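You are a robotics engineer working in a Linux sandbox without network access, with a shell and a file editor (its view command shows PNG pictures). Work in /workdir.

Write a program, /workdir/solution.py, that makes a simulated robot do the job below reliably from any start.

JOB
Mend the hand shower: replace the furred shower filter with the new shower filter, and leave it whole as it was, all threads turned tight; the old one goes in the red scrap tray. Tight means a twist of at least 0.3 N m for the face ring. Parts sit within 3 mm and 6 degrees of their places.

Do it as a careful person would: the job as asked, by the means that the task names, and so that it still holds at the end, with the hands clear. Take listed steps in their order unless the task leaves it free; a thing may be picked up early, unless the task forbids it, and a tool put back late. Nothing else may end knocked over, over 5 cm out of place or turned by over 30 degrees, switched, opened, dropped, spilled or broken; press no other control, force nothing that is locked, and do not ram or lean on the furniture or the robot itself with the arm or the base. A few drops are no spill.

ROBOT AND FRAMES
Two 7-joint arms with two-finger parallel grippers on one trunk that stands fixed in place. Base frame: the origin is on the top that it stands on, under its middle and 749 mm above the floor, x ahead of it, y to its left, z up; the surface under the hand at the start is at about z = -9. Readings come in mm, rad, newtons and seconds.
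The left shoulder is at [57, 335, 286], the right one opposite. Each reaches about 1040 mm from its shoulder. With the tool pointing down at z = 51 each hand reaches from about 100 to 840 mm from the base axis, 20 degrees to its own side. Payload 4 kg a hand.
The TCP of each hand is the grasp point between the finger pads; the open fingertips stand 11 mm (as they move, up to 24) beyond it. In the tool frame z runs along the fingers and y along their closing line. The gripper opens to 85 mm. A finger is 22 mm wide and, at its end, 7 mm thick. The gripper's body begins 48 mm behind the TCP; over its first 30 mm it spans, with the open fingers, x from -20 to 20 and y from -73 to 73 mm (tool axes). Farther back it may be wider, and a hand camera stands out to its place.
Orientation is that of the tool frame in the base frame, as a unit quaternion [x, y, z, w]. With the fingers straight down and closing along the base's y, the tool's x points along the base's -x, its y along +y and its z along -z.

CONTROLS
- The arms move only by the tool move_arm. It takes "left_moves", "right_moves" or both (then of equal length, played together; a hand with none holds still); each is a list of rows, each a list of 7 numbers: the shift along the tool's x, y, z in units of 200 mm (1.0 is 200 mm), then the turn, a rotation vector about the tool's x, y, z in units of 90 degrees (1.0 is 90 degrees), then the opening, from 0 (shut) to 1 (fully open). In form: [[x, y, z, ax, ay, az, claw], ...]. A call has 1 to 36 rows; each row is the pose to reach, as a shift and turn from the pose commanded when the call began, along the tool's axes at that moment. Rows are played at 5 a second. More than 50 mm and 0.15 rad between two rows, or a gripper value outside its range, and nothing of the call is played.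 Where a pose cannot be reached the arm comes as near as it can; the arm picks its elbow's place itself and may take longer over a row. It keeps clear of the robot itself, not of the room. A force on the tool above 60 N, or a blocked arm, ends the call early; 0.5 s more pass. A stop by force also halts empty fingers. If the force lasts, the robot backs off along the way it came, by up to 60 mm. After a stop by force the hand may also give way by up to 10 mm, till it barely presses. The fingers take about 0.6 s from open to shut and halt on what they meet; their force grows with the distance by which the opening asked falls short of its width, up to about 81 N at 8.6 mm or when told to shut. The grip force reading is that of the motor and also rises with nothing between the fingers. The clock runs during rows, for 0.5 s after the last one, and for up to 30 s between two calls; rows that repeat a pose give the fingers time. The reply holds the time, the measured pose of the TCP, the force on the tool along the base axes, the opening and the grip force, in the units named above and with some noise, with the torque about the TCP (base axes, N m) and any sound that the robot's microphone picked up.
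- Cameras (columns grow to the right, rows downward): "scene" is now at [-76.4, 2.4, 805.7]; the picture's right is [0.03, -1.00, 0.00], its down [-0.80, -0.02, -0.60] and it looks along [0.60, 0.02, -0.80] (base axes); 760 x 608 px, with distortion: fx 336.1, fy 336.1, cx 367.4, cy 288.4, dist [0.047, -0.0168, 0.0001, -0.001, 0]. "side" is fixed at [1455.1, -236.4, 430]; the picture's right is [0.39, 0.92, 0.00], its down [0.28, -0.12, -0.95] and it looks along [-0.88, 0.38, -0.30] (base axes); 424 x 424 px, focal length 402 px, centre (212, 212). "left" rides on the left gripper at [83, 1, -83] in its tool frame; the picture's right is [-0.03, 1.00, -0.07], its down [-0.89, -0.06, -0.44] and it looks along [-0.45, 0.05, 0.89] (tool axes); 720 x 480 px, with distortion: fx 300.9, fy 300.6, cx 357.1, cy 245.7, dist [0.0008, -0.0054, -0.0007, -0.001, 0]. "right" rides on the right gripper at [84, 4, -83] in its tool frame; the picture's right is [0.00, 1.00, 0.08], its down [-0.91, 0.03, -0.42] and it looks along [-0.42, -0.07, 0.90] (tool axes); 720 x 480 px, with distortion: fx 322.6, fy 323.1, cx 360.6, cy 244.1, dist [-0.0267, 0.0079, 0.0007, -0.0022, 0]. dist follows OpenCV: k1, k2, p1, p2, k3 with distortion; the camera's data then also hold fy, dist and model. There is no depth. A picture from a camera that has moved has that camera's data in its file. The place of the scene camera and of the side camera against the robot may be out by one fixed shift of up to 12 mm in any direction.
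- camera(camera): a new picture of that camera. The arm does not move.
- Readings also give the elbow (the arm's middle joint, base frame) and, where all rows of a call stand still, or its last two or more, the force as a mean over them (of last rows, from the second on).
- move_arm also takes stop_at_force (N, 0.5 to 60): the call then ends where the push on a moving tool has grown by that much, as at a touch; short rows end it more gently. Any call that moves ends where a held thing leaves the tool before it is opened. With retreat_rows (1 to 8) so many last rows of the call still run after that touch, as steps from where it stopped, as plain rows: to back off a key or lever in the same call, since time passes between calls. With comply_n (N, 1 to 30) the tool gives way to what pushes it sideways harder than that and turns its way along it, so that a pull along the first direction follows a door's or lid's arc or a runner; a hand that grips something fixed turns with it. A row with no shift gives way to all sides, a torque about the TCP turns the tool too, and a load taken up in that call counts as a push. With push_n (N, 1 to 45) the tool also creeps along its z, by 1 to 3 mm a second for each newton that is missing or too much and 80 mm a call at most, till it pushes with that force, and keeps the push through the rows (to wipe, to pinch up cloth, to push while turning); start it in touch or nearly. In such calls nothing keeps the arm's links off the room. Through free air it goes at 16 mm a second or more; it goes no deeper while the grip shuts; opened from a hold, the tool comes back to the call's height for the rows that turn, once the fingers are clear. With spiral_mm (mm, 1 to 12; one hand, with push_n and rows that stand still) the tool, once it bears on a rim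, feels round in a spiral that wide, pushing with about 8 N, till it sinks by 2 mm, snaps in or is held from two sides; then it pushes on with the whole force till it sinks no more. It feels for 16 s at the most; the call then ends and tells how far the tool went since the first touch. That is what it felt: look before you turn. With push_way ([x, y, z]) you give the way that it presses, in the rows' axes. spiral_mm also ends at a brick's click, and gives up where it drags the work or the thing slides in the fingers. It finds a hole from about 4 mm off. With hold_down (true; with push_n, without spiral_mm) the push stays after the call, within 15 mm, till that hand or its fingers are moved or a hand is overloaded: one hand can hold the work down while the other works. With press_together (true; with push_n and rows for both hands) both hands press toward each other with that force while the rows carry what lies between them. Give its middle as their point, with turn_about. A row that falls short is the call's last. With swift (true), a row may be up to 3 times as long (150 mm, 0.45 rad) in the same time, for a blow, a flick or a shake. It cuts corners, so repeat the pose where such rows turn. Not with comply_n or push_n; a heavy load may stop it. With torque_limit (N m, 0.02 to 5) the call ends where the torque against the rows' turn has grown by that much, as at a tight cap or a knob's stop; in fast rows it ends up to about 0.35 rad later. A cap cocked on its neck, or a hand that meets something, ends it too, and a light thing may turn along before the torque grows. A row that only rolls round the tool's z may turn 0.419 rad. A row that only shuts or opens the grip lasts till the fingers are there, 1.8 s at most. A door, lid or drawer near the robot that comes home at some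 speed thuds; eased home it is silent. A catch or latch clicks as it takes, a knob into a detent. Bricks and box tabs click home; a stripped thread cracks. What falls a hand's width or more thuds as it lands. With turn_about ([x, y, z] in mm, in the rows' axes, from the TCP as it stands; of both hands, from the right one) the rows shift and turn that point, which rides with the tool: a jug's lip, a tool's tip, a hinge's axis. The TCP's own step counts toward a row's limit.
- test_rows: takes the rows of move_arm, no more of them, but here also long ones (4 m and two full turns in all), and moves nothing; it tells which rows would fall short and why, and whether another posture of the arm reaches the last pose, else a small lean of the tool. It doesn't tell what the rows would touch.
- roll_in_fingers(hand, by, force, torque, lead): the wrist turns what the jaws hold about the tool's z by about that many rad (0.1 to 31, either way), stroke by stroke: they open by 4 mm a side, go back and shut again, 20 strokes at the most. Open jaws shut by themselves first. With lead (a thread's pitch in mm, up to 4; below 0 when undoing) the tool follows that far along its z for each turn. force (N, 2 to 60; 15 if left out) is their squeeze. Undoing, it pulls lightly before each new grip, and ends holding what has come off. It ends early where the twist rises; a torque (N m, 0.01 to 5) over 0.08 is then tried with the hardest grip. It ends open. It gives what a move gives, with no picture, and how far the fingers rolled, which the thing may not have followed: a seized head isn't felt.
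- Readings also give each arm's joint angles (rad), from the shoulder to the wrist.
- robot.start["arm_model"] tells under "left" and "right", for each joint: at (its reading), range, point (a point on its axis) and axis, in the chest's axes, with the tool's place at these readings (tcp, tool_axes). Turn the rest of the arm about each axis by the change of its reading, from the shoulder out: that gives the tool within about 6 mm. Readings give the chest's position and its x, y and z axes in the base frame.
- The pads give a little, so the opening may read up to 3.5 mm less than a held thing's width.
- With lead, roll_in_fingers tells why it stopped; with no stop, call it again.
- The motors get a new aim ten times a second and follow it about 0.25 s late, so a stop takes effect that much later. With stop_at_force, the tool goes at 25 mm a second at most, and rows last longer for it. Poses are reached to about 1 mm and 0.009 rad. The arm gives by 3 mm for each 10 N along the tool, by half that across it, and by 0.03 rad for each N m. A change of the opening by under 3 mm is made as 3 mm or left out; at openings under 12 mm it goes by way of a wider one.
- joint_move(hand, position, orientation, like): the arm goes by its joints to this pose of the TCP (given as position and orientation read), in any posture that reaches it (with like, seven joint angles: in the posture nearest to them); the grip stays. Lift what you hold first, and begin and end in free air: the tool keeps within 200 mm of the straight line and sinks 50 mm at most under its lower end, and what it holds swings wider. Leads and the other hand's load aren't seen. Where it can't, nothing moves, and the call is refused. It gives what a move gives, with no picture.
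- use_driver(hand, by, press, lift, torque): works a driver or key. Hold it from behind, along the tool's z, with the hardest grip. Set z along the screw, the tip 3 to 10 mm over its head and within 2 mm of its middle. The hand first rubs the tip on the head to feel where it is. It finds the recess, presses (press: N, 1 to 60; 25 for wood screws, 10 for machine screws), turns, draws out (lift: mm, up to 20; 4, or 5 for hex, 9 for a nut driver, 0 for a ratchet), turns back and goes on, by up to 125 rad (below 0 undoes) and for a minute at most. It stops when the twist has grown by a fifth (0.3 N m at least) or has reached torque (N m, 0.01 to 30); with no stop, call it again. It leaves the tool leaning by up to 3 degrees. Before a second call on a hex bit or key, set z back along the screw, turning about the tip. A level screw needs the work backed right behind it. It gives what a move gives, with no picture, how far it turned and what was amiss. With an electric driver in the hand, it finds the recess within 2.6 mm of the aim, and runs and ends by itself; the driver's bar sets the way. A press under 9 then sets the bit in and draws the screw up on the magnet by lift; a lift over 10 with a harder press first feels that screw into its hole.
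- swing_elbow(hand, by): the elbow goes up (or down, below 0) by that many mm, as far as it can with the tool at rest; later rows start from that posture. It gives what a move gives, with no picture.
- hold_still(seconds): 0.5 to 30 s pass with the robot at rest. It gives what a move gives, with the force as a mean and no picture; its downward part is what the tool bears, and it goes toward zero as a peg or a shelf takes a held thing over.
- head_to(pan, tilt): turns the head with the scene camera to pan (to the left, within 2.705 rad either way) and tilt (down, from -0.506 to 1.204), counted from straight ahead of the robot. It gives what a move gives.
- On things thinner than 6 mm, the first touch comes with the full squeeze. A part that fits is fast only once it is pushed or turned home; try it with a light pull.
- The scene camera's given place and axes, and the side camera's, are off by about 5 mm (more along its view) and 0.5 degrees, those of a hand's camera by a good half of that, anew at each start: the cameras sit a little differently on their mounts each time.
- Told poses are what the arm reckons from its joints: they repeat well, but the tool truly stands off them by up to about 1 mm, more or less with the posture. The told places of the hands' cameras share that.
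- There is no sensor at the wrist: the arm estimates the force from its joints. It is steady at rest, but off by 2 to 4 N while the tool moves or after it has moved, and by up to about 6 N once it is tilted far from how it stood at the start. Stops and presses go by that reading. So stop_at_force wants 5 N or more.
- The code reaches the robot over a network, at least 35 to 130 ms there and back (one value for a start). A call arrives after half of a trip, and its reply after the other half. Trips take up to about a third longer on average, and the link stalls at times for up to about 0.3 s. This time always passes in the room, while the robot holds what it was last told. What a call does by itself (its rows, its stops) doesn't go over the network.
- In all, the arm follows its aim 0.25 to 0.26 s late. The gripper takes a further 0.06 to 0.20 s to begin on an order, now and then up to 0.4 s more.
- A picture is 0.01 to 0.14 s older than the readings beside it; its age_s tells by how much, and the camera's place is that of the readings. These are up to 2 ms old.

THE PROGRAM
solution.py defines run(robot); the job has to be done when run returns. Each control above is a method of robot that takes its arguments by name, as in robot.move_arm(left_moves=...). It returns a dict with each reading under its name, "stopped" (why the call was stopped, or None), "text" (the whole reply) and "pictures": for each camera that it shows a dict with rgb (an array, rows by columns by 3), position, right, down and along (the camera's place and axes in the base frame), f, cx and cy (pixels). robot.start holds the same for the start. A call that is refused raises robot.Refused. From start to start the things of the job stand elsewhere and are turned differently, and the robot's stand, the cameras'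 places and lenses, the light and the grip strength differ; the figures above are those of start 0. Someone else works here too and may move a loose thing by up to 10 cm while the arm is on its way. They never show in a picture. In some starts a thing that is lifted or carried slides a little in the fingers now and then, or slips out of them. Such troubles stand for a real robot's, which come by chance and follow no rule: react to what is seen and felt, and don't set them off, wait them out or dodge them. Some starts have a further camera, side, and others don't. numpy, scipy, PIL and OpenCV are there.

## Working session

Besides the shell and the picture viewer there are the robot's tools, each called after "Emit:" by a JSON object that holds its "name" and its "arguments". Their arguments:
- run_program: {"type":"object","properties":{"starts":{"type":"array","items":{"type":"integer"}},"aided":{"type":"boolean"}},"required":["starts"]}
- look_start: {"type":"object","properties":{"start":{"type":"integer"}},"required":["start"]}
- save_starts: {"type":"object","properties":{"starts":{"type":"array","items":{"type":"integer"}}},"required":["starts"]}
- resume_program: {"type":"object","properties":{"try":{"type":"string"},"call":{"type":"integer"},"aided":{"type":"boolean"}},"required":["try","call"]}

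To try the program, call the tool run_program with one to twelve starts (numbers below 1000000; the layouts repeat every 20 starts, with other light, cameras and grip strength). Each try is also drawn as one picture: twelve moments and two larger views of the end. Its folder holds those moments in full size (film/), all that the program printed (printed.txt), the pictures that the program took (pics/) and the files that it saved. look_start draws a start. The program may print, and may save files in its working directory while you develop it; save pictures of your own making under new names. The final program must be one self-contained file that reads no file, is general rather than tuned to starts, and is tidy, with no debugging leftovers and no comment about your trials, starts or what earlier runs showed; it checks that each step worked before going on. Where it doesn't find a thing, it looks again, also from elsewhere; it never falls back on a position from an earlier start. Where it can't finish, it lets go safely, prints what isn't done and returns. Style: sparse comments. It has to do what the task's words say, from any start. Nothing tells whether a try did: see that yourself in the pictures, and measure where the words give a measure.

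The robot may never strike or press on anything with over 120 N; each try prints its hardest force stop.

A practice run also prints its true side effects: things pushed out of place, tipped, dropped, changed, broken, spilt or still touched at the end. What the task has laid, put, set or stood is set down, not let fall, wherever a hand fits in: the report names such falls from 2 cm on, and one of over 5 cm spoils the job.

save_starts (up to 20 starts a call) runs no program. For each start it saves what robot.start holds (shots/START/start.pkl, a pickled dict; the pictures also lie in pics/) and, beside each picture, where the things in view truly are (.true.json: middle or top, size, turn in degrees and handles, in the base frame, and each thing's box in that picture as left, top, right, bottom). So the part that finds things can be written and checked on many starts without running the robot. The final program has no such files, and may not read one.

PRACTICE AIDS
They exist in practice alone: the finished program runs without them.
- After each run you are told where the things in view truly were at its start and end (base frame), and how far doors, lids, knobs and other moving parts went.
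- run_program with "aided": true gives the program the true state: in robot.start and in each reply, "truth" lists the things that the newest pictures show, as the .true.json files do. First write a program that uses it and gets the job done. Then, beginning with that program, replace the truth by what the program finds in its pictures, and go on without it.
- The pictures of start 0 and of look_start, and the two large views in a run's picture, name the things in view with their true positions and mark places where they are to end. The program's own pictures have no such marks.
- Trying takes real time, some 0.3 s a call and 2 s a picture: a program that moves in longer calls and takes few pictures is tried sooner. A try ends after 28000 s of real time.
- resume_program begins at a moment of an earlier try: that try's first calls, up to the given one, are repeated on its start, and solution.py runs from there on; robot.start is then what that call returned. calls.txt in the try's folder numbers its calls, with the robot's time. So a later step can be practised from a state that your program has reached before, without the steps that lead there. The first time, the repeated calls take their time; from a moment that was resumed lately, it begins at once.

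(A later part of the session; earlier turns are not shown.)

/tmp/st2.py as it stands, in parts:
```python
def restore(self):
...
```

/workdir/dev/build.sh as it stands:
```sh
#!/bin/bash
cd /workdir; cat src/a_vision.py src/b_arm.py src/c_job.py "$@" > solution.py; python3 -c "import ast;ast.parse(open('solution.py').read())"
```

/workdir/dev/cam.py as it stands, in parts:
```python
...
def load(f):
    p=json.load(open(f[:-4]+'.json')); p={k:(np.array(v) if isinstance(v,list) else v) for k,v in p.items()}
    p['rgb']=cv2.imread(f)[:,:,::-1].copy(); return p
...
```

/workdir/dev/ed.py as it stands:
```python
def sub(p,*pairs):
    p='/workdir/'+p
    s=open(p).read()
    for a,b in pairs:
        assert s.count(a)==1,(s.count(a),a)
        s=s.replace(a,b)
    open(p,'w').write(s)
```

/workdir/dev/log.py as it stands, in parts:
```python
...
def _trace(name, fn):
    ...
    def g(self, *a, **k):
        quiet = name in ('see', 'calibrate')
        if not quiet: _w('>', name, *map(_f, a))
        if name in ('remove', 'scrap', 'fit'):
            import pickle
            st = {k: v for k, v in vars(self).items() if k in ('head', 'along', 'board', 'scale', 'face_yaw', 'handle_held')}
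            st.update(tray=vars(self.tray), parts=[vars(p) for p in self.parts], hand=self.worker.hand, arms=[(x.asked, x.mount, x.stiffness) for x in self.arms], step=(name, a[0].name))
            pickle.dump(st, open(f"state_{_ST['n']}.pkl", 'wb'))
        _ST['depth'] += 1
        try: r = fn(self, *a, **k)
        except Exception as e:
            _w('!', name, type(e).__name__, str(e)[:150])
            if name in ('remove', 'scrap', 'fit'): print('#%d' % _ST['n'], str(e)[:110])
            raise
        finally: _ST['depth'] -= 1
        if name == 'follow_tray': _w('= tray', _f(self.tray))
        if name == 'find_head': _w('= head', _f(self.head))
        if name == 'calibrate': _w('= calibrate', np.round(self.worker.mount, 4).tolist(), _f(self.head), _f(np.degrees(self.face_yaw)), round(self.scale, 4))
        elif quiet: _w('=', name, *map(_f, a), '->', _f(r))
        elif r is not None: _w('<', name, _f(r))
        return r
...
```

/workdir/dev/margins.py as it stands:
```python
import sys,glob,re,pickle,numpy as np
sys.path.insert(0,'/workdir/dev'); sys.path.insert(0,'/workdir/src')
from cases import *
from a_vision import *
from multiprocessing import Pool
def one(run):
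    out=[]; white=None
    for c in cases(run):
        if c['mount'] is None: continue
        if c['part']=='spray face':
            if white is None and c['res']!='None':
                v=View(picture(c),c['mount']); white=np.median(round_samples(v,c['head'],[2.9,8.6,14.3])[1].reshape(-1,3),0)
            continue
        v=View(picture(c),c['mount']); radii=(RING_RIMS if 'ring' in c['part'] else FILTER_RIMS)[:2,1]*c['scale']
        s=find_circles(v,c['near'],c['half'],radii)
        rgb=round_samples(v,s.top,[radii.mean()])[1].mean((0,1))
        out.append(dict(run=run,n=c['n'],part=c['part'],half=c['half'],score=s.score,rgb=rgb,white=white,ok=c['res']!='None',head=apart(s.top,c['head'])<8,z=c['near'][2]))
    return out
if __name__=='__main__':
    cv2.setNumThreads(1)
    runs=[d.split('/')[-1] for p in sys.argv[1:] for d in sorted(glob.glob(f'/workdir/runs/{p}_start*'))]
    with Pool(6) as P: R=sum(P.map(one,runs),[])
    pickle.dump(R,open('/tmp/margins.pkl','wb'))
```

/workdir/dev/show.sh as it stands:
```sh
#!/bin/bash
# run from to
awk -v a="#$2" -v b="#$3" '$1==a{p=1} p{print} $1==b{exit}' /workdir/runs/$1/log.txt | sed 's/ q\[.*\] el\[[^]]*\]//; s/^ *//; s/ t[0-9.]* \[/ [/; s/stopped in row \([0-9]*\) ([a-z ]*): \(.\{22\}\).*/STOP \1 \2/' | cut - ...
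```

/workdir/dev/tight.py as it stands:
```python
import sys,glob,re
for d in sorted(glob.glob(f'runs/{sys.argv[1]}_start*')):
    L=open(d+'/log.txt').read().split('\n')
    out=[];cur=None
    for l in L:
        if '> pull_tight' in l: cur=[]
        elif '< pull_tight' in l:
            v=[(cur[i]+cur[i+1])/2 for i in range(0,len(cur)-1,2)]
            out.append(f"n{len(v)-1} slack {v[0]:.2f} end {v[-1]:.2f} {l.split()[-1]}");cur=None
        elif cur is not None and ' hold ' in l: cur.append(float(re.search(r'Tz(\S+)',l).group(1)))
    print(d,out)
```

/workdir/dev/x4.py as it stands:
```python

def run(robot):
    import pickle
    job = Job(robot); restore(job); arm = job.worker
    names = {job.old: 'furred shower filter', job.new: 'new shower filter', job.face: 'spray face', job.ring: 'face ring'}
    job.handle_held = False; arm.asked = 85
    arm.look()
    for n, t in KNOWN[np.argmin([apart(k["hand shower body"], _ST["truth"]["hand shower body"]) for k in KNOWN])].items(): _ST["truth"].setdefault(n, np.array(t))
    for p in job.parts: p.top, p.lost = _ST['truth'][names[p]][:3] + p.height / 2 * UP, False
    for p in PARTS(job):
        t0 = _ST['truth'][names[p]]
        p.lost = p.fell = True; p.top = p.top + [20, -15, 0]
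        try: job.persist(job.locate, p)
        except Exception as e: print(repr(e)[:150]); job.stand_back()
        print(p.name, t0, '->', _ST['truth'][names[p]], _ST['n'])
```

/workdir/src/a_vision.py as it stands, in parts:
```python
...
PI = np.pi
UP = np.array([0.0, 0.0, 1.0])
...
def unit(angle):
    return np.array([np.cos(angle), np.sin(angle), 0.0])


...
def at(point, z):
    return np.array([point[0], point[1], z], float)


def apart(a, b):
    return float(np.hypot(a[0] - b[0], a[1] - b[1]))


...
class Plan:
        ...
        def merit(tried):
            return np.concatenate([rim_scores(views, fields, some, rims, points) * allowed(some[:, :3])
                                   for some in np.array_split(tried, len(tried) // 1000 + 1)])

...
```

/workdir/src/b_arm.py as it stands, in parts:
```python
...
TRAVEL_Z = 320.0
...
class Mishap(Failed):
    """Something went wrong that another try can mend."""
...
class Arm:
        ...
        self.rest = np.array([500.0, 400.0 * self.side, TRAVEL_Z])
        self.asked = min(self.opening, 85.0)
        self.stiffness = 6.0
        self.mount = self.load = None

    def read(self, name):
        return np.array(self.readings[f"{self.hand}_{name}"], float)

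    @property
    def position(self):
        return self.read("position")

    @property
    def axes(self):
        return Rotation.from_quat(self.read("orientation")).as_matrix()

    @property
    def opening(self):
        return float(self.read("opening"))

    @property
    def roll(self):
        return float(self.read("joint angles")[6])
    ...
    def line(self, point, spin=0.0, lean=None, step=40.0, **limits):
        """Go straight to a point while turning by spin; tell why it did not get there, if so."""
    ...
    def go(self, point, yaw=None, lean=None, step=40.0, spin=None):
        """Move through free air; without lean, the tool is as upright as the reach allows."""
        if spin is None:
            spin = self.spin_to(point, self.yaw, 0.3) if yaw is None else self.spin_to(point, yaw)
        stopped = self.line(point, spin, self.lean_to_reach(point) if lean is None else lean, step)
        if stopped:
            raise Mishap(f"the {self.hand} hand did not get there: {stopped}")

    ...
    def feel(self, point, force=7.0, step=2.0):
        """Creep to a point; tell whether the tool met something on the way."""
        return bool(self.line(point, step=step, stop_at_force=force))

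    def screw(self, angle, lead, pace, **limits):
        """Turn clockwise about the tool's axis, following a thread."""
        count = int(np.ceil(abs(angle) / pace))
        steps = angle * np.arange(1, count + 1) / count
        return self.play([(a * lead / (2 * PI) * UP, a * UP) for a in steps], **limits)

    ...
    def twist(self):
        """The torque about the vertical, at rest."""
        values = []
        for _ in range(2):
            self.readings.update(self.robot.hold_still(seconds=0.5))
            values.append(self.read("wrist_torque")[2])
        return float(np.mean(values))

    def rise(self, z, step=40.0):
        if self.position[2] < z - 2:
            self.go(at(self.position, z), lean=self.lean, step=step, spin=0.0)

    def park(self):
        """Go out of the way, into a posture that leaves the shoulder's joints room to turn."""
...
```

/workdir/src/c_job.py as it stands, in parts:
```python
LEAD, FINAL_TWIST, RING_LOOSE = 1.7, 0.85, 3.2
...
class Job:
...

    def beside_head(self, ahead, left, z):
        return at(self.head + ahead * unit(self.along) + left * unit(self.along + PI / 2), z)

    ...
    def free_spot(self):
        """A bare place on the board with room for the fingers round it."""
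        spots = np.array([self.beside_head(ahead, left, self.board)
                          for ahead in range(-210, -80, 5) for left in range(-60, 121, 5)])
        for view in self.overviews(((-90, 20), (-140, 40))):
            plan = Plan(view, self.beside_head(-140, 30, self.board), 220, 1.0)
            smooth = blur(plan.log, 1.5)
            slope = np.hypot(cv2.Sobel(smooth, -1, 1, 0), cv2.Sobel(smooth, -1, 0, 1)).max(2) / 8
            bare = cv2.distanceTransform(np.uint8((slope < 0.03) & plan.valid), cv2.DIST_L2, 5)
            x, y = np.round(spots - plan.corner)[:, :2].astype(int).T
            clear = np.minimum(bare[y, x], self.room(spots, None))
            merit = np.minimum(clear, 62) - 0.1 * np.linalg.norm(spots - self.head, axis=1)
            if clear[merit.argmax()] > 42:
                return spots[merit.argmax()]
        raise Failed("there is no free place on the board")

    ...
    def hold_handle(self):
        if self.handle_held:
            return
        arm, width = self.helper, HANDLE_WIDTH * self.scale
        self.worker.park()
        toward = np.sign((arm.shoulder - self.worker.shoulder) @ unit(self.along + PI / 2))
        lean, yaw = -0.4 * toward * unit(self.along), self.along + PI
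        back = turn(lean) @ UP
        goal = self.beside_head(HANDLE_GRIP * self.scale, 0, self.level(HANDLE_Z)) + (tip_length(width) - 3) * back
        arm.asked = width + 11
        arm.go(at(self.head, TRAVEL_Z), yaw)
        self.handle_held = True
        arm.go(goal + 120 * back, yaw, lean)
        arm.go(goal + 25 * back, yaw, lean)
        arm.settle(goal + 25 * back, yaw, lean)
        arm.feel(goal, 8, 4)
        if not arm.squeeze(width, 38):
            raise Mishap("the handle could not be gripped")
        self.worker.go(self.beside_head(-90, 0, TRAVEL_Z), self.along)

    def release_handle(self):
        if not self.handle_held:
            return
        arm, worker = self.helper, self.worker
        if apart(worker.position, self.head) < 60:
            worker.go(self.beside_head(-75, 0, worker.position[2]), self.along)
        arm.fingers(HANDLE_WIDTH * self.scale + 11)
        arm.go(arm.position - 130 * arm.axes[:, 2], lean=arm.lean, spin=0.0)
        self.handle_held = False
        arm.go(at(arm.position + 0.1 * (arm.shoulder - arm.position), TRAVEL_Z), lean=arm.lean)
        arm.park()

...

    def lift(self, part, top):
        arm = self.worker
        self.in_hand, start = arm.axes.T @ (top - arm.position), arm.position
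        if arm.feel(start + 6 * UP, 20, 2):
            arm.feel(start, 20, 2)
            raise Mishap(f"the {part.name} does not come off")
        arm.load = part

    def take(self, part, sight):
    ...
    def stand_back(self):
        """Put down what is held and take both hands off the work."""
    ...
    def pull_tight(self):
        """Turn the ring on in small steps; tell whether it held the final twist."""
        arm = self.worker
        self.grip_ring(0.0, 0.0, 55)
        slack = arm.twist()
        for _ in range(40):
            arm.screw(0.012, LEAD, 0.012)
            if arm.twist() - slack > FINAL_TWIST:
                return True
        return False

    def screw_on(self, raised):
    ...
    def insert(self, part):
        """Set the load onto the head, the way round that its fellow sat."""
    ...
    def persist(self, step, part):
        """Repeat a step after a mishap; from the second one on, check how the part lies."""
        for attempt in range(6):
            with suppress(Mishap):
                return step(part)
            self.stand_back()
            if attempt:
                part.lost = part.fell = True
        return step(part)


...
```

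View /workdir/runs/050_start217/film/11_207s.png

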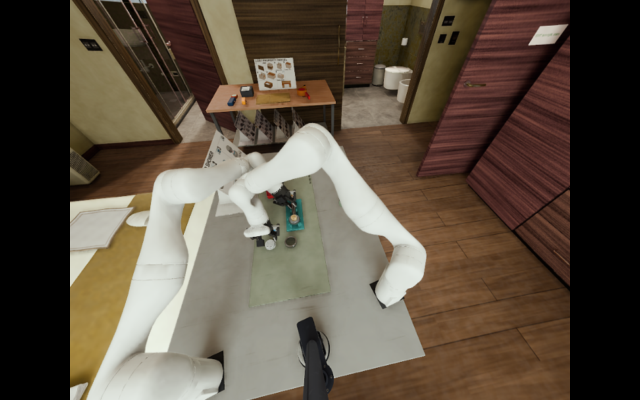

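```bash
cd /workdir && for r in 016_start17 017_start17 039_start54 039_start57 044_start74; do grep -B6 'other arm' runs/$r/log.txt | grep -E '>|other arm' | sed 's/^ *//; s/ F\[[^]]*\] Tz[^ ]*//; s/ hand out of reach, approached as far as the arm can//' | cut -c1-170| tail -2; done; python3 - <<'EOF'
import glob,pickle,re,numpy as np
seen={}
for d in sorted(glob.glob('runs/0[345]*')+glob.glob('runs/018*')):
    fs=glob.glob(d+'/state_*.pkl')
    k=int(d.split('start')[1])%20
    if len(fs)<6 or k in seen: continue
    st=pickle.load(open(sorted(fs,key=lambda f:int(f.split('_')[-1][:-4]))[3],'rb'))
    a=st['along']; R=np.array([[np.cos(a),np.sin(a)],[-np.sin(a),np.cos(a)]])
    seen[k]=(st['hand'],st['head'][:2].round().tolist(),round(np.degrees(a)),[(R@(p['top']-st['head'])[:2]).round().tolist() for p in st['parts'][:2]])
for k in sorted(seen): print(k,*seen[k])
EOF
```

```text
> release_handle
#149 move l t219.2 [572.1 -9.2 319.8] [168.1 1.3 10.6] op31.9 gf0.1 q[0.4 0.7 -0.2 0.8 -0.1 1.6 -0.3] el[313 219 603] left: row 3 (row 3: the arm would meet the other arm
> release_handle
#146 move l t215.5 [572.9 -8.9 319.6] [167.8 1.2 10.1] op32.4 gf0.1 q[0.4 0.7 -0.2 0.8 -0.1 1.6 -0.3] el[315 216 601] left: row 3 (row 3: the arm would meet the other arm
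> release_handle
#152 move l t237.9 [555.3 -72.2 319.1] [169.1 4.3 6.2] op33.2 gf0.1 q[0.6 0.8 -0.0 0.7 -0.0 1.6 -0.5] el[297 162 590] left: row 3 (row 3: the arm would meet the other arm
> release_handle
#143 move l t229.6 [571.1 -8.3 319.6] [167.9 1.1 11.7] op32.0 gf0.0 q[0.4 0.7 -0.2 0.8 -0.0 1.5 -0.4] el[317 228 603] left: row 2 (row 2: the arm would meet the other arm
> release_handle
#161 move l t244.7 [554.3 -72.5 320.0] [169.4 3.8 6.4] op32.4 gf0.1 q[0.7 0.8 0.2 0.7 -0.2 1.6 -0.4] el[286 146 590] left: row 3 (row 3: the arm would meet the other arm;
0 left [515.0, 8.0] 7 [[-109.0, -16.0], [-200.0, 9.0]]
1 left [330.0, 181.0] -122 [[-115.0, -5.0], [-84.0, 120.0]]
2 left [485.0, -28.0] 0 [[-110.0, -20.0], [-185.0, 40.0]]
3 left [513.0, 53.0] 14 [[-111.0, -1.0], [-84.0, 94.0]]
4 left [547.0, -50.0] -3 [[-104.0, -1.0], [-165.0, 69.0]]
5 left [537.0, -49.0] 2 [[-114.0, 1.0], [-140.0, 95.0]]
6 left [462.0, -51.0] -7 [[-106.0, -60.0], [-89.0, 90.0]]
7 left [470.0, -61.0] -5 [[-110.0, 1.0], [-85.0, 105.0]]
8 left [335.0, 196.0] -122 [[-116.0, -0.0], [-166.0, 84.0]]
9 right [508.0, -67.0] -8 [[-110.0, -0.0], [-155.0, 80.0]]
10 left [516.0, 24.0] 11 [[-115.0, -14.0], [-181.0, 120.0]]
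11 left [447.0, 61.0] 8 [[-109.0, -0.0], [-84.0, 95.0]]
12 left [552.0, 42.0] 8 [[-109.0, 0.0], [-115.0, 100.0]]
13 right [473.0, -94.0] -12 [[-116.0, 1.0], [-179.0, 121.0]]
14 right [503.0, -157.0] -11 [[-109.0, 5.0], [-141.0, 96.0]]
15 left [421.0, 3.0] 11 [[-90.0, 90.0], [-105.0, -50.0]]
16 left [466.0, 88.0] 13 [[-109.0, -4.0], [-175.0, 115.0]]
17 right [521.0, -83.0] -12 [[-111.0, 0.0], [-105.0, 100.0]]
18 left [442.0, 35.0] 10 [[-115.0, -19.0], [-170.0, 65.0]]
19 left [441.0, 16.0] 13 [[-110.0, 1.0], [-190.0, -54.0]]
```

```bash
cd /workdir && python3 - <<'EOF'
import sys; sys.path.insert(0,'dev')
from ed import sub
sub('src/b_arm.py',("""    def rise(self, z, step=40.0):
        if self.position[2] < z - 2:
            self.go(at(self.position, z), lean=self.lean, step=step, spin=0.0)
""","""    def homeward(self, z):
        return at(self.position + 0.12 * (self.shoulder - self.position), z)

    def rise(self, z, step=40.0):
        \"\"\"Go straight up, or at a slant if the other arm is in the way.\"\"\"
        if self.position[2] < z - 2 and self.line(at(self.position, z), step=step):
            self.go(self.homeward(z), lean=self.lean, step=step, spin=0.0)
"""))
sub('src/c_job.py',
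("""    def beside_head(self, ahead, left, z):
""","""    @property
    def helper_side(self):
        \"\"\"1 if the helper comes from the left of the handle, else -1.\"\"\"
        return np.copysign(1, self.helper.side * np.cos(self.along))

    def beside_head(self, ahead, left, z):
"""),
("""        toward = np.sign((arm.shoulder - self.worker.shoulder) @ unit(self.along + PI / 2))
        lean, yaw = -0.4 * toward * unit(self.along), self.along + PI
""","""        lean, yaw = -0.4 * self.helper_side * unit(self.along), self.along + PI
"""),
("""        if apart(worker.position, self.head) < 60:
""","""        if not worker.load:
"""),
("""        arm.go(at(arm.position + 0.1 * (arm.shoulder - arm.position), TRAVEL_Z), lean=arm.lean)
""","""        arm.go(arm.homeward(TRAVEL_Z), lean=arm.lean)
"""),
("""        \"\"\"A bare place on the board with room for the fingers round it.\"\"\"
        spots = np.array([self.beside_head(ahead, left, self.board)
                          for ahead in range(-210, -80, 5) for left in range(-60, 121, 5)])
""","""        \"\"\"A bare place on the board with room for the fingers round it, if possible not under the helper.\"\"\"
        offsets = np.array(list(product(range(-210, -80, 5), range(-60, 121, 5))))
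        spots = np.array([self.beside_head(ahead, left, self.board) for ahead, left in offsets])
        cost = 0.1 * np.hypot(*offsets.T) + 15 * (offsets[:, 1] * self.helper_side > 55)
"""),
("""- 0.1 * np.linalg.norm(spots - self.head, axis=1)
            if clear[merit.argmax()] > 42:
""","""- cost + 100 * (clear > 42)
            if clear.max() > 42:
"""),
("""        for attempt in range(6):
            with suppress(Mishap):
                return step(part)
            self.stand_back()
""","""        for attempt in range(6):
            with suppress(Mishap):
                return step(part)
            with suppress(Mishap):
                self.stand_back()
"""))
EOF
python3 dev/state.py remove "spray face" 050_start217 > /tmp/st2.py
cat > dev/x6.py <<'EOF'


def run(robot):
    job = Job(robot); restore(job); job.white = np.ones(3)
    job.worker.asked = 54; job.face.top = at(job.worker.position, job.board + job.face.height)
    try: job.persist(job.remove, job.face); job.persist(job.scrap, job.old); print('done')
    except Failed as e: print(e)
    job.stand_back(); job.worker.park()
EOF
sed -i "s/'face_yaw', 'handle_held')/'face_yaw', 'handle_held', 'white')/" dev/log.py
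dev/build.sh /tmp/st2.py dev/x6.py dev/log.py; tail -1 runs/050_start217/calls.txt; tail -1 runs/050_start237/calls.txt
```

```text
136 207.4 s move_arm
130 205.3 s move_arm050_start217 107 173.5
```

Emit:
{"name": "resume_program", "arguments": {"try": "050_start217", "call": 130, "aided": true}}

```text
start 217: the program ran to its end; ended at 285 s after 63 calls; force stops 0; side effects: none; picture: runs/051_start217/film.png
truly, at the start (base frame, mm): new shower filter middle [520.0, 23.0, 17.0], turned -177.0 degrees; spray face middle [521.0, -84.0, 59.0], turned -12.0 degrees; face ring middle [521.0, -84.0, 50.0], turned -12.0 degrees; red scrap tray top [790.0, -31.0, 10.0], turned 177.0 degrees; sparkling water bottle middle [553.0, -374.0, 98.0], turned -153.0 degrees; shower repair board middle [558.0, -52.0, 21.0], turned -12.0 degrees; hand shower body middle [594.0, -100.0, 34.0], turned -12.0 degrees
truly, at the end (base frame, mm): new shower filter middle [520.0, 24.0, 17.0], turned -177.0 degrees; spray face middle [446.0, 56.0, 14.0], turned -12.0 degrees; face ring middle [420.0, -35.0, 14.0], turned 156.0 degrees; furred shower filter middle [792.0, -31.0, 21.0], turned 9.0 degrees; red scrap tray top [791.0, -31.0, 10.0], turned 177.0 degrees; sparkling water bottle middle [553.0, -374.0, 98.0], turned -153.0 degrees; hand shower body middle [595.0, -100.0, 34.0], turned -12.0 degrees
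#9 the right hand did not get there: it fell short of [446.  56. 105.]
done
```

Emit:
{"name": "resume_program", "arguments": {"try": "050_start237", "call": 122, "aided": true}}

```text
start 237: the program ran to its end; ended at 282 s after 63 calls; force stops 0; side effects: none; picture: runs/052_start237/film.png
truly, at the start (base frame, mm): new shower filter middle [520.0, 23.0, 17.0], turned -177.0 degrees; spray face middle [521.0, -84.0, 59.0], turned -12.0 degrees; face ring middle [521.0, -84.0, 50.0], turned -12.0 degrees; red scrap tray top [790.0, -31.0, 10.0], turned 177.0 degrees; sparkling water bottle middle [553.0, -374.0, 98.0], turned -153.0 degrees; hand shower body middle [594.0, -100.0, 34.0], turned -12.0 degrees
truly, at the end (base frame, mm): new shower filter middle [520.0, 23.0, 17.0], turned -177.0 degrees; spray face middle [438.0, 31.0, 14.0], turned -13.0 degrees; face ring middle [413.0, -61.0, 14.0], turned 156.0 degrees; furred shower filter middle [793.0, -33.0, 21.0], turned 7.0 degrees; red scrap tray top [790.0, -31.0, 10.0], turned 177.0 degrees; sparkling water bottle middle [553.0, -374.0, 98.0], turned -153.0 degrees; hand shower body middle [593.0, -99.0, 34.0], turned -12.0 degrees
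#9 the right hand did not get there: it fell short of [438.  31. 105.]
done
```

```bash
cd /workdir && python3 dev/tight.py 050 | cut -c10-170; for s in 265 232 239; do awk '/> sits_well face ring/{f=1} f' runs/050_start$s/log.txt | grep -E '< find_head' | sed 's/.*yaw \([^ ]*\).*/\1/' | tr '\n' ' '; grep 'calibrate' runs/050_start$s/log.txt | tail -1 | awk '{print "target", $(NF-1)}'; done; python3 dev/margins.py 050 && python3 - <<'EOF'
import pickle,numpy as np
R=pickle.load(open('/tmp/margins.pkl','rb'))
for part in ('furred filter','new filter','face ring'):
  for big in (True,False):
      r=[x for x in R if x['part']==part and (x['half']>=10)==big and x['half']!=3.5 and x['ok']]
      s=np.array([x['score'] for x in r]); w=np.array([x['rgb'][0]/x['rgb'][2]*x['white'][2]/x['white'][0] for x in r if x['white'] is not None])
      print(part,'wide' if big else 'near',len(r),'score',np.sort(s)[:4].round(2),'norm',w.min().round(2),w.max().round(2))
for x in R:
  if not x['ok'] and x['half']!=3.5: print(x['run'],x['n'],x['part'],x['half'],round(x['score'],2))
EOF
grep -h 'see spray face' runs/050*/log.txt | sed 's/.*-> //; s/.* sc //; s/)//' | sort | uniq -c | head -8; grep -h 'lambda' runs/0{39,44,50}*/log.txt | sed 's/.*see \(.*\) view.*-> /\1 /; s/S(.* sc //; s/)//' | sort | uniq -c | head -12
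```

```text
start209 ['n5 slack 0.04 end 1.13 True']
start217 []
start232 ['n35 slack -0.06 end 0.85 True']
start235 ['n4 slack 0.06 end 1.30 True']
start237 []
start239 ['n40 slack 0.06 end -0.15 False', 'n5 slack 0.21 end 1.11 True']
start262 ['n10 slack 0.04 end 0.92 True']
start265 ['n4 slack 0.03 end 1.12 True', 'n15 slack -0.01 end 0.95 True']
start270 ['n5 slack -0.03 end 1.12 True']
start289 ['n13 slack 0.00 end 1.17 True']
start292 ['n9 slack 0.04 end 1.31 True']
start71 ['n8 slack -0.06 end 0.87 True']
-1.5 -2.7 2.1 target 2.50
7.5 6.6 target 7.49
13.1 12.4 target 12.68
furred filter wide 31 score [0.69 0.71 0.71 0.71] norm 1.38 1.76
furred filter near 22 score [0.51 0.51 0.51 0.51] norm 1.46 2.44
new filter wide 40 score [0.79 0.8  0.81 0.82] norm 0.17 0.56
new filter near 20 score [0.69 0.76 0.78 0.79] norm 0.09 0.38
face ring wide 58 score [0.58 0.64 0.64 0.65] norm 1.07 1.75
face ring near 44 score [0.54 0.55 0.57 0.57] norm 1.01 1.73
050_start270 237 face ring 5.0 0.06
050_start270 240 face ring 25.0 0.12
      1 0.97
    289 1.00
      1 face ring 0.70
      1 face ring 0.81
      6 furred filter None
      1 new filter 0.74
      1 new filter 0.76
      2 new filter 0.78
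      4 new filter 0.79
      3 new filter 0.80
      2 new filter 0.81
      3 new filter 0.82
      3 new filter 0.83
      3 new filter 0.84
```

```bash
cd /workdir && sed -i 's/job = Job(robot); restore(job); arm = job.worker$/job = Job(robot); restore(job); arm = job.worker; job.white = np.ones(3)/' dev/x4.py && dev/build.sh /tmp/st.py dev/x4.py dev/log.py
```

```text
(no output)
```

Emit:
{"name": "resume_program", "arguments": {"try": "030_start40", "call": 245, "aided": true}}

```text
start 40: the program ran to its end; ended at 1045 s after 336 calls; force stops 0; side effects: none; picture: runs/053_start40/film.png
truly, at the start (base frame, mm): new shower filter middle [373.0, 60.0, 9.0], turned 153.0 degrees; spray face middle [515.0, 8.0, 49.0], turned 7.0 degrees; face ring middle [515.0, 8.0, 41.0], turned 7.0 degrees; red scrap tray top [736.0, 142.0, 3.0], turned -30.0 degrees; hand shower body middle [586.0, 17.0, 25.0], turned 7.0 degrees; bin liner roll middle [448.0, 354.0, 76.0], turned 131.0 degrees; shower repair board middle [538.0, 48.0, 12.0], turned 7.0 degrees; shampoo dispenser bottle middle [234.0, -332.0, 56.0], turned -19.0 degrees
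truly, at the end (base frame, mm): new shower filter middle [366.0, 112.0, 9.0], turned 150.0 degrees; spray face middle [520.0, 78.0, 20.0], turned 95.0 degrees; face ring middle [565.0, 83.0, 6.0], turned 108.0 degrees; furred shower filter middle [406.0, -8.0, 9.0], turned -27.0 degrees; red scrap tray top [736.0, 141.0, 3.0], turned -30.0 degrees; shower repair board middle [539.0, 48.0, 12.0], turned 7.0 degrees; hand shower body middle [587.0, 16.0, 25.0], turned 7.0 degrees; bin liner roll middle [448.0, 354.0, 76.0], turned 131.0 degrees; red scrap tray middle [736.0, 141.0, 10.0], turned -30.0 degrees; shampoo dispenser bottle middle [234.0, -332.0, 56.0], turned -19.0 degrees
Mishap('the face ring does not come off')
face ring [563.  91.   6. 112. 180.] -> [565.  83.   6. 108. 180.] 164
Mishap('the fallen spray face could not be gripped')
spray face [520.  78.  20.  95. 102.] -> [520.  78.  20.  95. 102.] 286
furred filter [494. -59.  12.  11.  90.] -> [406.  -8.   9. -27.   0.] 324
new filter [366. 112.   9. 150.   0.] -> [366. 112.   9. 150.   0.] 336
```

```bash
cd /workdir && grep -E '! (stand_up|lift)' runs/053_start40/log.txt | awk '{$1=$1};1' | uniq -c | head -20; dev/show.sh 053_start40 14 27 | cut -c1-135; echo ...; dev/show.sh 040_start40 14 26 | grep -v '^T' | cut -c1-135; for s in 232 239; do awk '/> pull_tight/{f=1} /< pull_tight/{exit} f && / hold /' runs/050_start$s/log.txt | sed 's/.*Tz\([^ ]*\).*/\1/' | awk 'NR%2' | tr '\n' ' '; echo; grep -B1 '> pull_tight' runs/050_start$s/log.txt | grep '#' | sed 's/^ *//; s/ q\[.*\] el\[[^]]*\]//' | cut -c1-200; done
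```

```text
      1 ! lift Mishap the face ring does not come off
      1 ! stand_up Mishap the face ring does not come off
      1 ! lift Mishap the face ring does not come off
      1 ! stand_up Mishap the face ring does not come off
      1 ! lift Mishap the face ring does not come off
      1 ! stand_up Mishap the face ring does not come off
      1 ! lift Mishap the face ring does not come off
      1 ! stand_up Mishap the face ring does not come off
      1 ! lift Mishap the face ring does not come off
      1 ! stand_up Mishap the face ring does not come off
      1 ! lift Mishap the face ring does not come off
      1 ! stand_up Mishap the face ring does not come off
      1 ! lift Mishap the face ring does not come off
      1 ! stand_up Mishap the face ring does not come off
      7 ! stand_up Mishap the fallen spray face could not be gripped
#14 move l [423.1 16.2 229.2] [7.1 -0.1 -0.0] F[0.0 0.8 0.8] Tz-0.02 op85.0 gf0.0
#15 camera left [342.6, 11.8, 316.7]
< free_spot [406.3, -5.9, -0.6]
> grip_yaw face ring 0.12
< grip_yaw 0.12
#16 move l [564.7 90.1 151.1] [7.1 0.2 0.0] F[0.1 0.8 1.2] Tz0.02 op71.0 gf0.0
#17 move l [562.8 89.2 81.8] [7.1 0.1 0.1] F[0.8 -1.0 0.0] Tz0.05 op71.0 gf0.1
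#18 move l [564.1 89.7 82.0] [7.1 0.1 0.0] F[0.2 -1.1 -0.1] Tz0.03 op71.0 gf0.1
#19 move l [565.2 87.7 24.8] [7.0 0.0 -0.5] F[-0.8 -0.7 6.2] Tz0.04 op71.8 gf2.3
#20 move l [565.8 83.5 29.9] [6.7 -0.4 -1.2] F[-0.8 -3.8 12.7] Tz-0.01 op53.2 gf47.9
T face ring [564, 84, 6, 111, 180]
> lift face ring [563.1, 89.9, 13.4]
#21 move l [564.9 86.6 30.2] [6.8 -0.1 -0.4] F[0.7 -3.3 4.5] Tz0.04 op53.2 gf48.1
T face ring [563, 87, 7, 111, 179]
#22 move l [565.0 86.5 30.4] [6.8 0.0 -0.1] F[-1.5 0.9 5.9] Tz-0.01 op53.2 gf47.8
! lift Mishap the face ring does not come off
! stand_up Mishap the face ring does not come off
! recover Mishap the face ring does not come off
! locate Mishap the face ring does not come off
> stand_back
> let_go
#23 move l [565.0 86.6 30.3] [6.8 0.0 -0.1] F[0.5 -0.7 -0.4] Tz0.03 op65.1 gf0.1
#24 move l [565.1 86.1 52.3] [6.8 0.0 -0.2] F[-0.1 -0.4 -2.1] Tz0.05 op65.1 gf0.0
#25 move l [564.7 86.3 95.4] [6.8 0.0 -0.2] F[0.8 -0.6 0.9] Tz0.04 op65.1 gf0.2
> release_handle
> locate face ring
> release_handle
> recover face ring
#26 move l [564.6 86.0 135.7] [6.8 0.0 -0.2] F[-0.2 -0.4 -0.8] Tz0.04 op65.1 gf0.1
#27 move l [564.4 89.0 135.2] [10.6 -0.4 0.4] F[0.4 -0.8 0.4] Tz-0.03 op85.0 gf0.0
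...
#14 move l [423.3 16.8 229.6] [7.0 0.0 0.0] F[1.3 -0.6 0.1] Tz0.01 op85.0 gf0.0
#15 camera left [342.9, 12.4, 317.4]
< free_spot [406.3, -5.9, -0.6]
> grip_yaw face ring 0.12
< grip_yaw 0.12
#16 move l [563.7 90.1 150.9] [7.1 0.1 0.0] F[0.9 -0.1 -0.5] Tz0.06 op71.0 gf0.1
#17 move l [562.7 89.9 81.5] [7.1 0.1 0.0] F[-0.5 -0.2 0.8] Tz0.0 op71.0 gf0.1
#18 move l [562.9 89.8 81.8] [7.1 0.0 0.0] F[-0.5 -0.1 0.8] Tz-0.01 op71.0 gf0.1
#19 move l [564.5 88.1 24.5] [7.0 -0.1 -0.6] F[-0.8 -1.5 6.8] Tz0.05 op71.8 gf2.1
#20 move l [565.0 83.7 29.8] [7.0 -0.5 -1.3] F[-1.1 -5.3 13.6] Tz0.0 op53.2 gf48.1
> lift face ring [562.6, 90.1, 13.2]
#21 move l [564.3 86.8 30.1] [7.0 -0.4 -0.9] F[1.1 -3.4 5.6] Tz-0.01 op53.2 gf48.6
#22 move l [564.4 86.7 30.3] [6.9 -0.2 -0.6] F[-1.7 1.1 8.6] Tz-0.09 op53.2 gf47.6
! lift Mishap the face ring does not come off
! stand_up Mishap the face ring does not come off
! recover Mishap the face ring does not come off
! locate Mishap the face ring does not come off
> stand_back
> let_go
#23 move l [564.3 86.8 30.2] [6.9 -0.2 -0.6] F[0.7 -1.0 0.6] Tz-0.02 op65.1 gf0.1
#24 move l [564.8 86.3 51.0] [6.9 -0.1 -0.1] F[0.6 0.5 -0.4] Tz0.0 op65.1 gf0.1
#25 move l [564.1 86.9 96.5] [6.9 -0.1 -0.2] F[0.1 -1.5 0.1] Tz0.03 op65.1 gf0.0
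> release_handle
> locate face ring
> release_handle
> recover face ring
#26 move l [564.3 86.3 135.8] [6.9 -0.2 -0.2] F[1.0 0.0 0.1] Tz-0.01 op65.1 gf0.0
-0.06 -0.02 0.13 0.18 0.1 0.16 0.11 0.38 0.69 0.73 0.73 0.74 0.7 0.68 0.69 0.62 0.64 0.56 0.5 0.49 0.44 0.43 0.37 0.41 0.4 0.18 0.17 0.15 0.16 0.19 0.49 0.53 0.62 0.67 0.73 0.85 
#321 move l t472.6 [548.0 39.9 61.2] [50.9 0.2 -0.2] F[2.1 -2.9 0.5] Tz-0.28 op57.1 gf27.4 stopped in row 22 (left hand): the torque grew by the amount asked; the commanded pose is now the measured on
0.06 0.08 0.01 -0.06 -0.06 -0.1 -0.05 -0.01 0.01 0.04 0.09 0.22 0.17 0.11 0.14 0.17 0.22 0.16 0.05 0.01 0.05 0.16 0.13 0.1 0.18 0.17 0.04 0.06 -0.04 -0.05 -0.13 0.07 0.15 0.14 0.14 0.1 0.08 0.07 0.08 -0.04 -0.14 
#320 move l t480.3 [441.6 16.4 64.3] [-172.5 0.2 -0.2] F[-1.3 -1.7 2.0] Tz0.0 op57.1 gf44.4 stopped in row 3 (left hand): the torque grew by the amount asked; the commanded pose is now the measured on
#459 move l t629.3 [440.8 16.1 63.5] [165.2 0.2 0.3] F[0.4 -3.6 -0.4] Tz-0.2 op56.3 gf30.7 stopped in row 7 (left hand): the torque grew by the amount asked; the commanded pose is now the measured one
```

```bash
cd /workdir; python3 - <<'EOF'
import glob,re,collections,numpy as np
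S=collections.defaultdict(list)
for f in sum([glob.glob(f'runs/{p}_*/log.txt') for p in ('016','017','018','039','044','050')],[]):
    L=open(f).read().split('\n'); last=None; pend=None; k=collections.Counter()
    for l in L:
        m=re.search(r'#\d+ move \w t\S+ \[(\S+) (\S+) (\S+)\] .*? F\[(\S+) (\S+) (\S+)\]',l)
        if m:
            cur=(float(m[3]),float(m[6]))
            if pend: S[pend].append((cur[0]-last[0],cur[1]-last[1],cur[1],'stopped' in l)); pend=None
            last=cur
        m=re.search(r'> lift (\w+ \w+)',l)
        if m: k[m[1]]+=1; pend=(m[1],min(k[m[1]],2))
for k,v in S.items():
    v=np.array(v); print(k,len(v),'dz',v[:,0].min().round(1),v[:,0].max().round(1),'dF',np.sort(v[:,1])[:3].round(1),'F',np.sort(v[:,2])[:3].round(1),np.median(v[:,2]).round(1),'stops',v[:,3].sum())
EOF
```

```text
('face ring', 1) 36 dz 5.0 7.0 dF [-5.8 -5.  -3.1] F [-3.  -2.6 -2.5] -0.4 stops 0.0
('spray face', 1) 36 dz 5.0 6.4 dF [-5.6 -5.2 -5.2] F [-3.1 -2.8 -2.4] -0.2 stops 0.0
('furred filter', 1) 33 dz 3.5 6.5 dF [-8.7 -7.5 -7.1] F [-9.6 -6.7 -6.1] -1.0 stops 0.0
('new filter', 1) 33 dz 5.3 6.5 dF [-5.1 -4.6 -2.6] F [-3.2 -2.6 -2.3] -0.8 stops 0.0
('spray face', 2) 33 dz 5.0 6.9 dF [-4.2 -3.6 -3.3] F [-3.1 -2.8 -2.7] -0.7 stops 0.0
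('face ring', 2) 34 dz 5.3 6.6 dF [-4.4 -3.4 -3.2] F [-2.5 -2.2 -2. ] -0.6 stops 0.0
('furred filter', 2) 2 dz 5.2 6.1 dF [-2.2 -0.2] F [-2.  -0.3] -1.2 stops 0.0
```

```bash
cd /workdir && python3 - <<'EOF'
import sys; sys.path.insert(0,'dev')
from ed import sub
sub('src/c_job.py',
("""    def lift(self, part, top):
        arm = self.worker
""","""    def lift(self, part, top):
        \"\"\"Draw a gripped part up until nothing holds it back.\"\"\"
        arm = self.worker
"""),
("""        if arm.feel(start + 6 * UP, 20, 2):
            arm.feel(start, 20, 2)
            raise Mishap(f"the {part.name} does not come off")
        arm.load = part
""","""        for height in (8, 16):
            if not arm.feel(start + height * UP, 20, 2) and arm.read("ft_force")[2] > -8:
                arm.load = part
                return
        arm.line(start, step=3)
        raise Mishap(f"the {part.name} does not come off")
"""),
("""tell whether it held the final twist.\"\"\"""","""tell whether it takes the final twist, or all that the pads give.\"\"\""""),
("""        slack = arm.twist()
        for _ in range(40):
            arm.screw(0.012, LEAD, 0.012)
            if arm.twist() - slack > FINAL_TWIST:
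                return True
        return False
""","""        slack, twists = arm.twist(), []
        for _ in range(40):
            arm.screw(0.012, LEAD, 0.012)
            twists.append(arm.twist() - slack)
            if twists[-1] > FINAL_TWIST:
                return True
        return np.mean(twists[-10:]) > 0.7 * FINAL_TWIST
"""))
EOF
dev/build.sh /tmp/st.py dev/x4.py dev/log.py
```

```text
(no output)
```

Emit:
{"name": "resume_program", "arguments": {"try": "030_start40", "call": 245, "aided": true}}

```text
start 40: the program ran to its end; ended at 880 s after 247 calls; force stops 0; side effects: none; picture: runs/054_start40/film.png
truly, at the start (base frame, mm): new shower filter middle [373.0, 60.0, 9.0], turned 153.0 degrees; spray face middle [515.0, 8.0, 49.0], turned 7.0 degrees; face ring middle [515.0, 8.0, 41.0], turned 7.0 degrees; red scrap tray top [736.0, 142.0, 3.0], turned -30.0 degrees; hand shower body middle [586.0, 17.0, 25.0], turned 7.0 degrees; bin liner roll middle [448.0, 354.0, 76.0], turned 131.0 degrees; shower repair board middle [538.0, 48.0, 12.0], turned 7.0 degrees; shampoo dispenser bottle middle [234.0, -332.0, 56.0], turned -19.0 degrees
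truly, at the end (base frame, mm): new shower filter middle [366.0, 112.0, 9.0], turned 150.0 degrees; spray face middle [520.0, 79.0, 20.0], turned 95.0 degrees; face ring middle [408.0, -18.0, 6.0], turned 76.0 degrees; furred shower filter middle [325.0, 33.0, 9.0], turned -40.0 degrees; red scrap tray top [736.0, 142.0, 3.0], turned -30.0 degrees; shower repair board middle [538.0, 48.0, 12.0], turned 7.0 degrees; hand shower body middle [585.0, 17.0, 25.0], turned 7.0 degrees; bin liner roll middle [448.0, 354.0, 76.0], turned 131.0 degrees; red scrap tray middle [736.0, 142.0, 10.0], turned -30.0 degrees; shampoo dispenser bottle middle [234.0, -332.0, 56.0], turned -19.0 degrees
face ring [563.  91.   6. 112. 180.] -> [408. -18.   6.  76.   0.] 57
Mishap('the fallen spray face could not be gripped')
spray face [520.  79.  20.  95. 102.] -> [520.  79.  20.  95. 102.] 183
furred filter [494. -59.  12.  11.  90.] -> [325.  33.   9. -40.   0.] 235
new filter [366. 112.   9. 150.   0.] -> [366. 112.   9. 150.   0.] 247
```

```bash
cd /workdir && python3 dev/state.py remove "face ring" 050_start262 > /tmp/st2.py
cat > dev/x7.py <<'EOF'


def run(robot):
    job = Job(robot); restore(job); job.white = np.ones(3)
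    real = job.unscrew
    def once(): job.unscrew = real
    job.unscrew = once
    try: job.persist(job.remove, job.ring); print('done')
    except Failed as e: print(e)
    job.stand_back(); job.worker.park()
EOF
dev/build.sh /tmp/st2.py dev/x7.py dev/log.py
```

```text
050_start262 22 37.6
```

Emit:
{"name": "resume_program", "arguments": {"try": "050_start262", "call": 22, "aided": true}}

```text
start 262: the program ran to its end; ended at 249 s after 134 calls; force stops 0; side effects: none; picture: runs/055_start262/film.png
truly, at the start (base frame, mm): new shower filter middle [382.0, 33.0, 11.0], turned 72.0 degrees; spray face middle [485.0, -27.0, 52.0], turned 0.0 degrees; face ring middle [485.0, -27.0, 44.0], turned 0.0 degrees; red scrap tray top [713.0, 63.0, 4.0], turned 122.0 degrees; tonic bottle middle [441.0, 284.0, 68.0], turned 127.0 degrees; hand shower body middle [558.0, -27.0, 28.0], turned 0.0 degrees; shower repair board middle [513.0, 11.0, 15.0], turned 0.0 degrees; red scrap tray middle [713.0, 63.0, 11.0], turned 122.0 degrees
truly, at the end (base frame, mm): new shower filter middle [382.0, 33.0, 11.0], turned 72.0 degrees; spray face middle [486.0, -28.0, 52.0], turned 1.0 degrees; face ring middle [376.0, -48.0, 8.0], turned 170.0 degrees; red scrap tray top [713.0, 63.0, 4.0], turned 122.0 degrees; tonic bottle middle [441.0, 284.0, 68.0], turned 127.0 degrees; hand shower leaflet middle [806.0, 300.0, 126.0], turned 5.0 degrees
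#34 the face ring does not come off
done
```

```bash
cd /workdir && dev/show.sh 054_start40 64 78 | cut -c1-150
```

```text
#64 camera left [609.8, 23.2, 223.4]
#65 move l [539.6 63.8 135.2] [-120.3 -0.2 0.0] F[1.1 -1.0 0.5] Tz-0.06 op85.0 gf0.0
#66 camera left [585.0, 131.2, 222.7]
> stand_up spray face [518.7, 77.0, 19.6] [-0.9, -0.4, -0.2]
> free_spot
#67 move l [462.4 32.0 198.7] [84.5 -0.2 -0.3] F[1.5 0.4 -0.4] Tz-0.02 op85.0 gf0.0
#68 move l [423.9 17.3 229.0] [7.0 0.2 0.0] F[2.3 -1.2 -0.3] Tz0.01 op85.0 gf0.1
#69 camera left [343.6, 12.5, 316.7]
< free_spot [330.7, 35.1, -0.6]
#70 move l [486.7 60.2 159.8] [26.8 -27.3 0.1] F[-0.2 -1.4 -0.7] Tz0.01 op59.1 gf0.1
#71 move l [486.0 61.1 88.1] [26.6 -27.9 0.1] F[-1.1 -2.1 0.3] Tz0.12 op59.1 gf0.1
#72 move l [486.5 60.6 88.4] [26.8 -27.4 0.0] F[-0.8 -1.7 0.1] Tz0.03 op59.1 gf0.1
#73 move l [505.8 69.6 49.3] [26.7 -27.3 -0.1] F[-1.0 -0.8 1.1] Tz0.04 op59.1 gf0.0 STOP 14 the force on the tool 
! stand_up Mishap the fallen spray face could not be gripped
! recover Mishap the fallen spray face could not be gripped
! locate Mishap the fallen spray face could not be gripped
> stand_back
#74 move l [505.0 71.0 96.4] [26.7 -27.5 -0.1] F[-0.4 -2.3 -0.1] Tz0.11 op59.1 gf0.0
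> release_handle
> locate spray face
> release_handle
> recover spray face
#75 move l [504.9 70.6 135.1] [26.7 -27.5 -0.1] F[-0.2 -1.6 -0.6] Tz-0.03 op59.1 gf0.1
#76 move l [519.2 76.6 135.6] [-32.5 -0.1 -0.1] F[1.0 1.2 0.7] Tz-0.02 op85.0 gf0.1
#77 camera left [453.7, 124.8, 223.0]
#78 move l [518.2 76.8 136.0] [68.7 -0.2 0.3] F[0.9 -0.9 0.1] Tz0.02 op85.0 gf0.1
```

```bash
cd /workdir && cp -r src bak/src_056 && dev/build.sh dev/log.py
```

```text
(no output)
```

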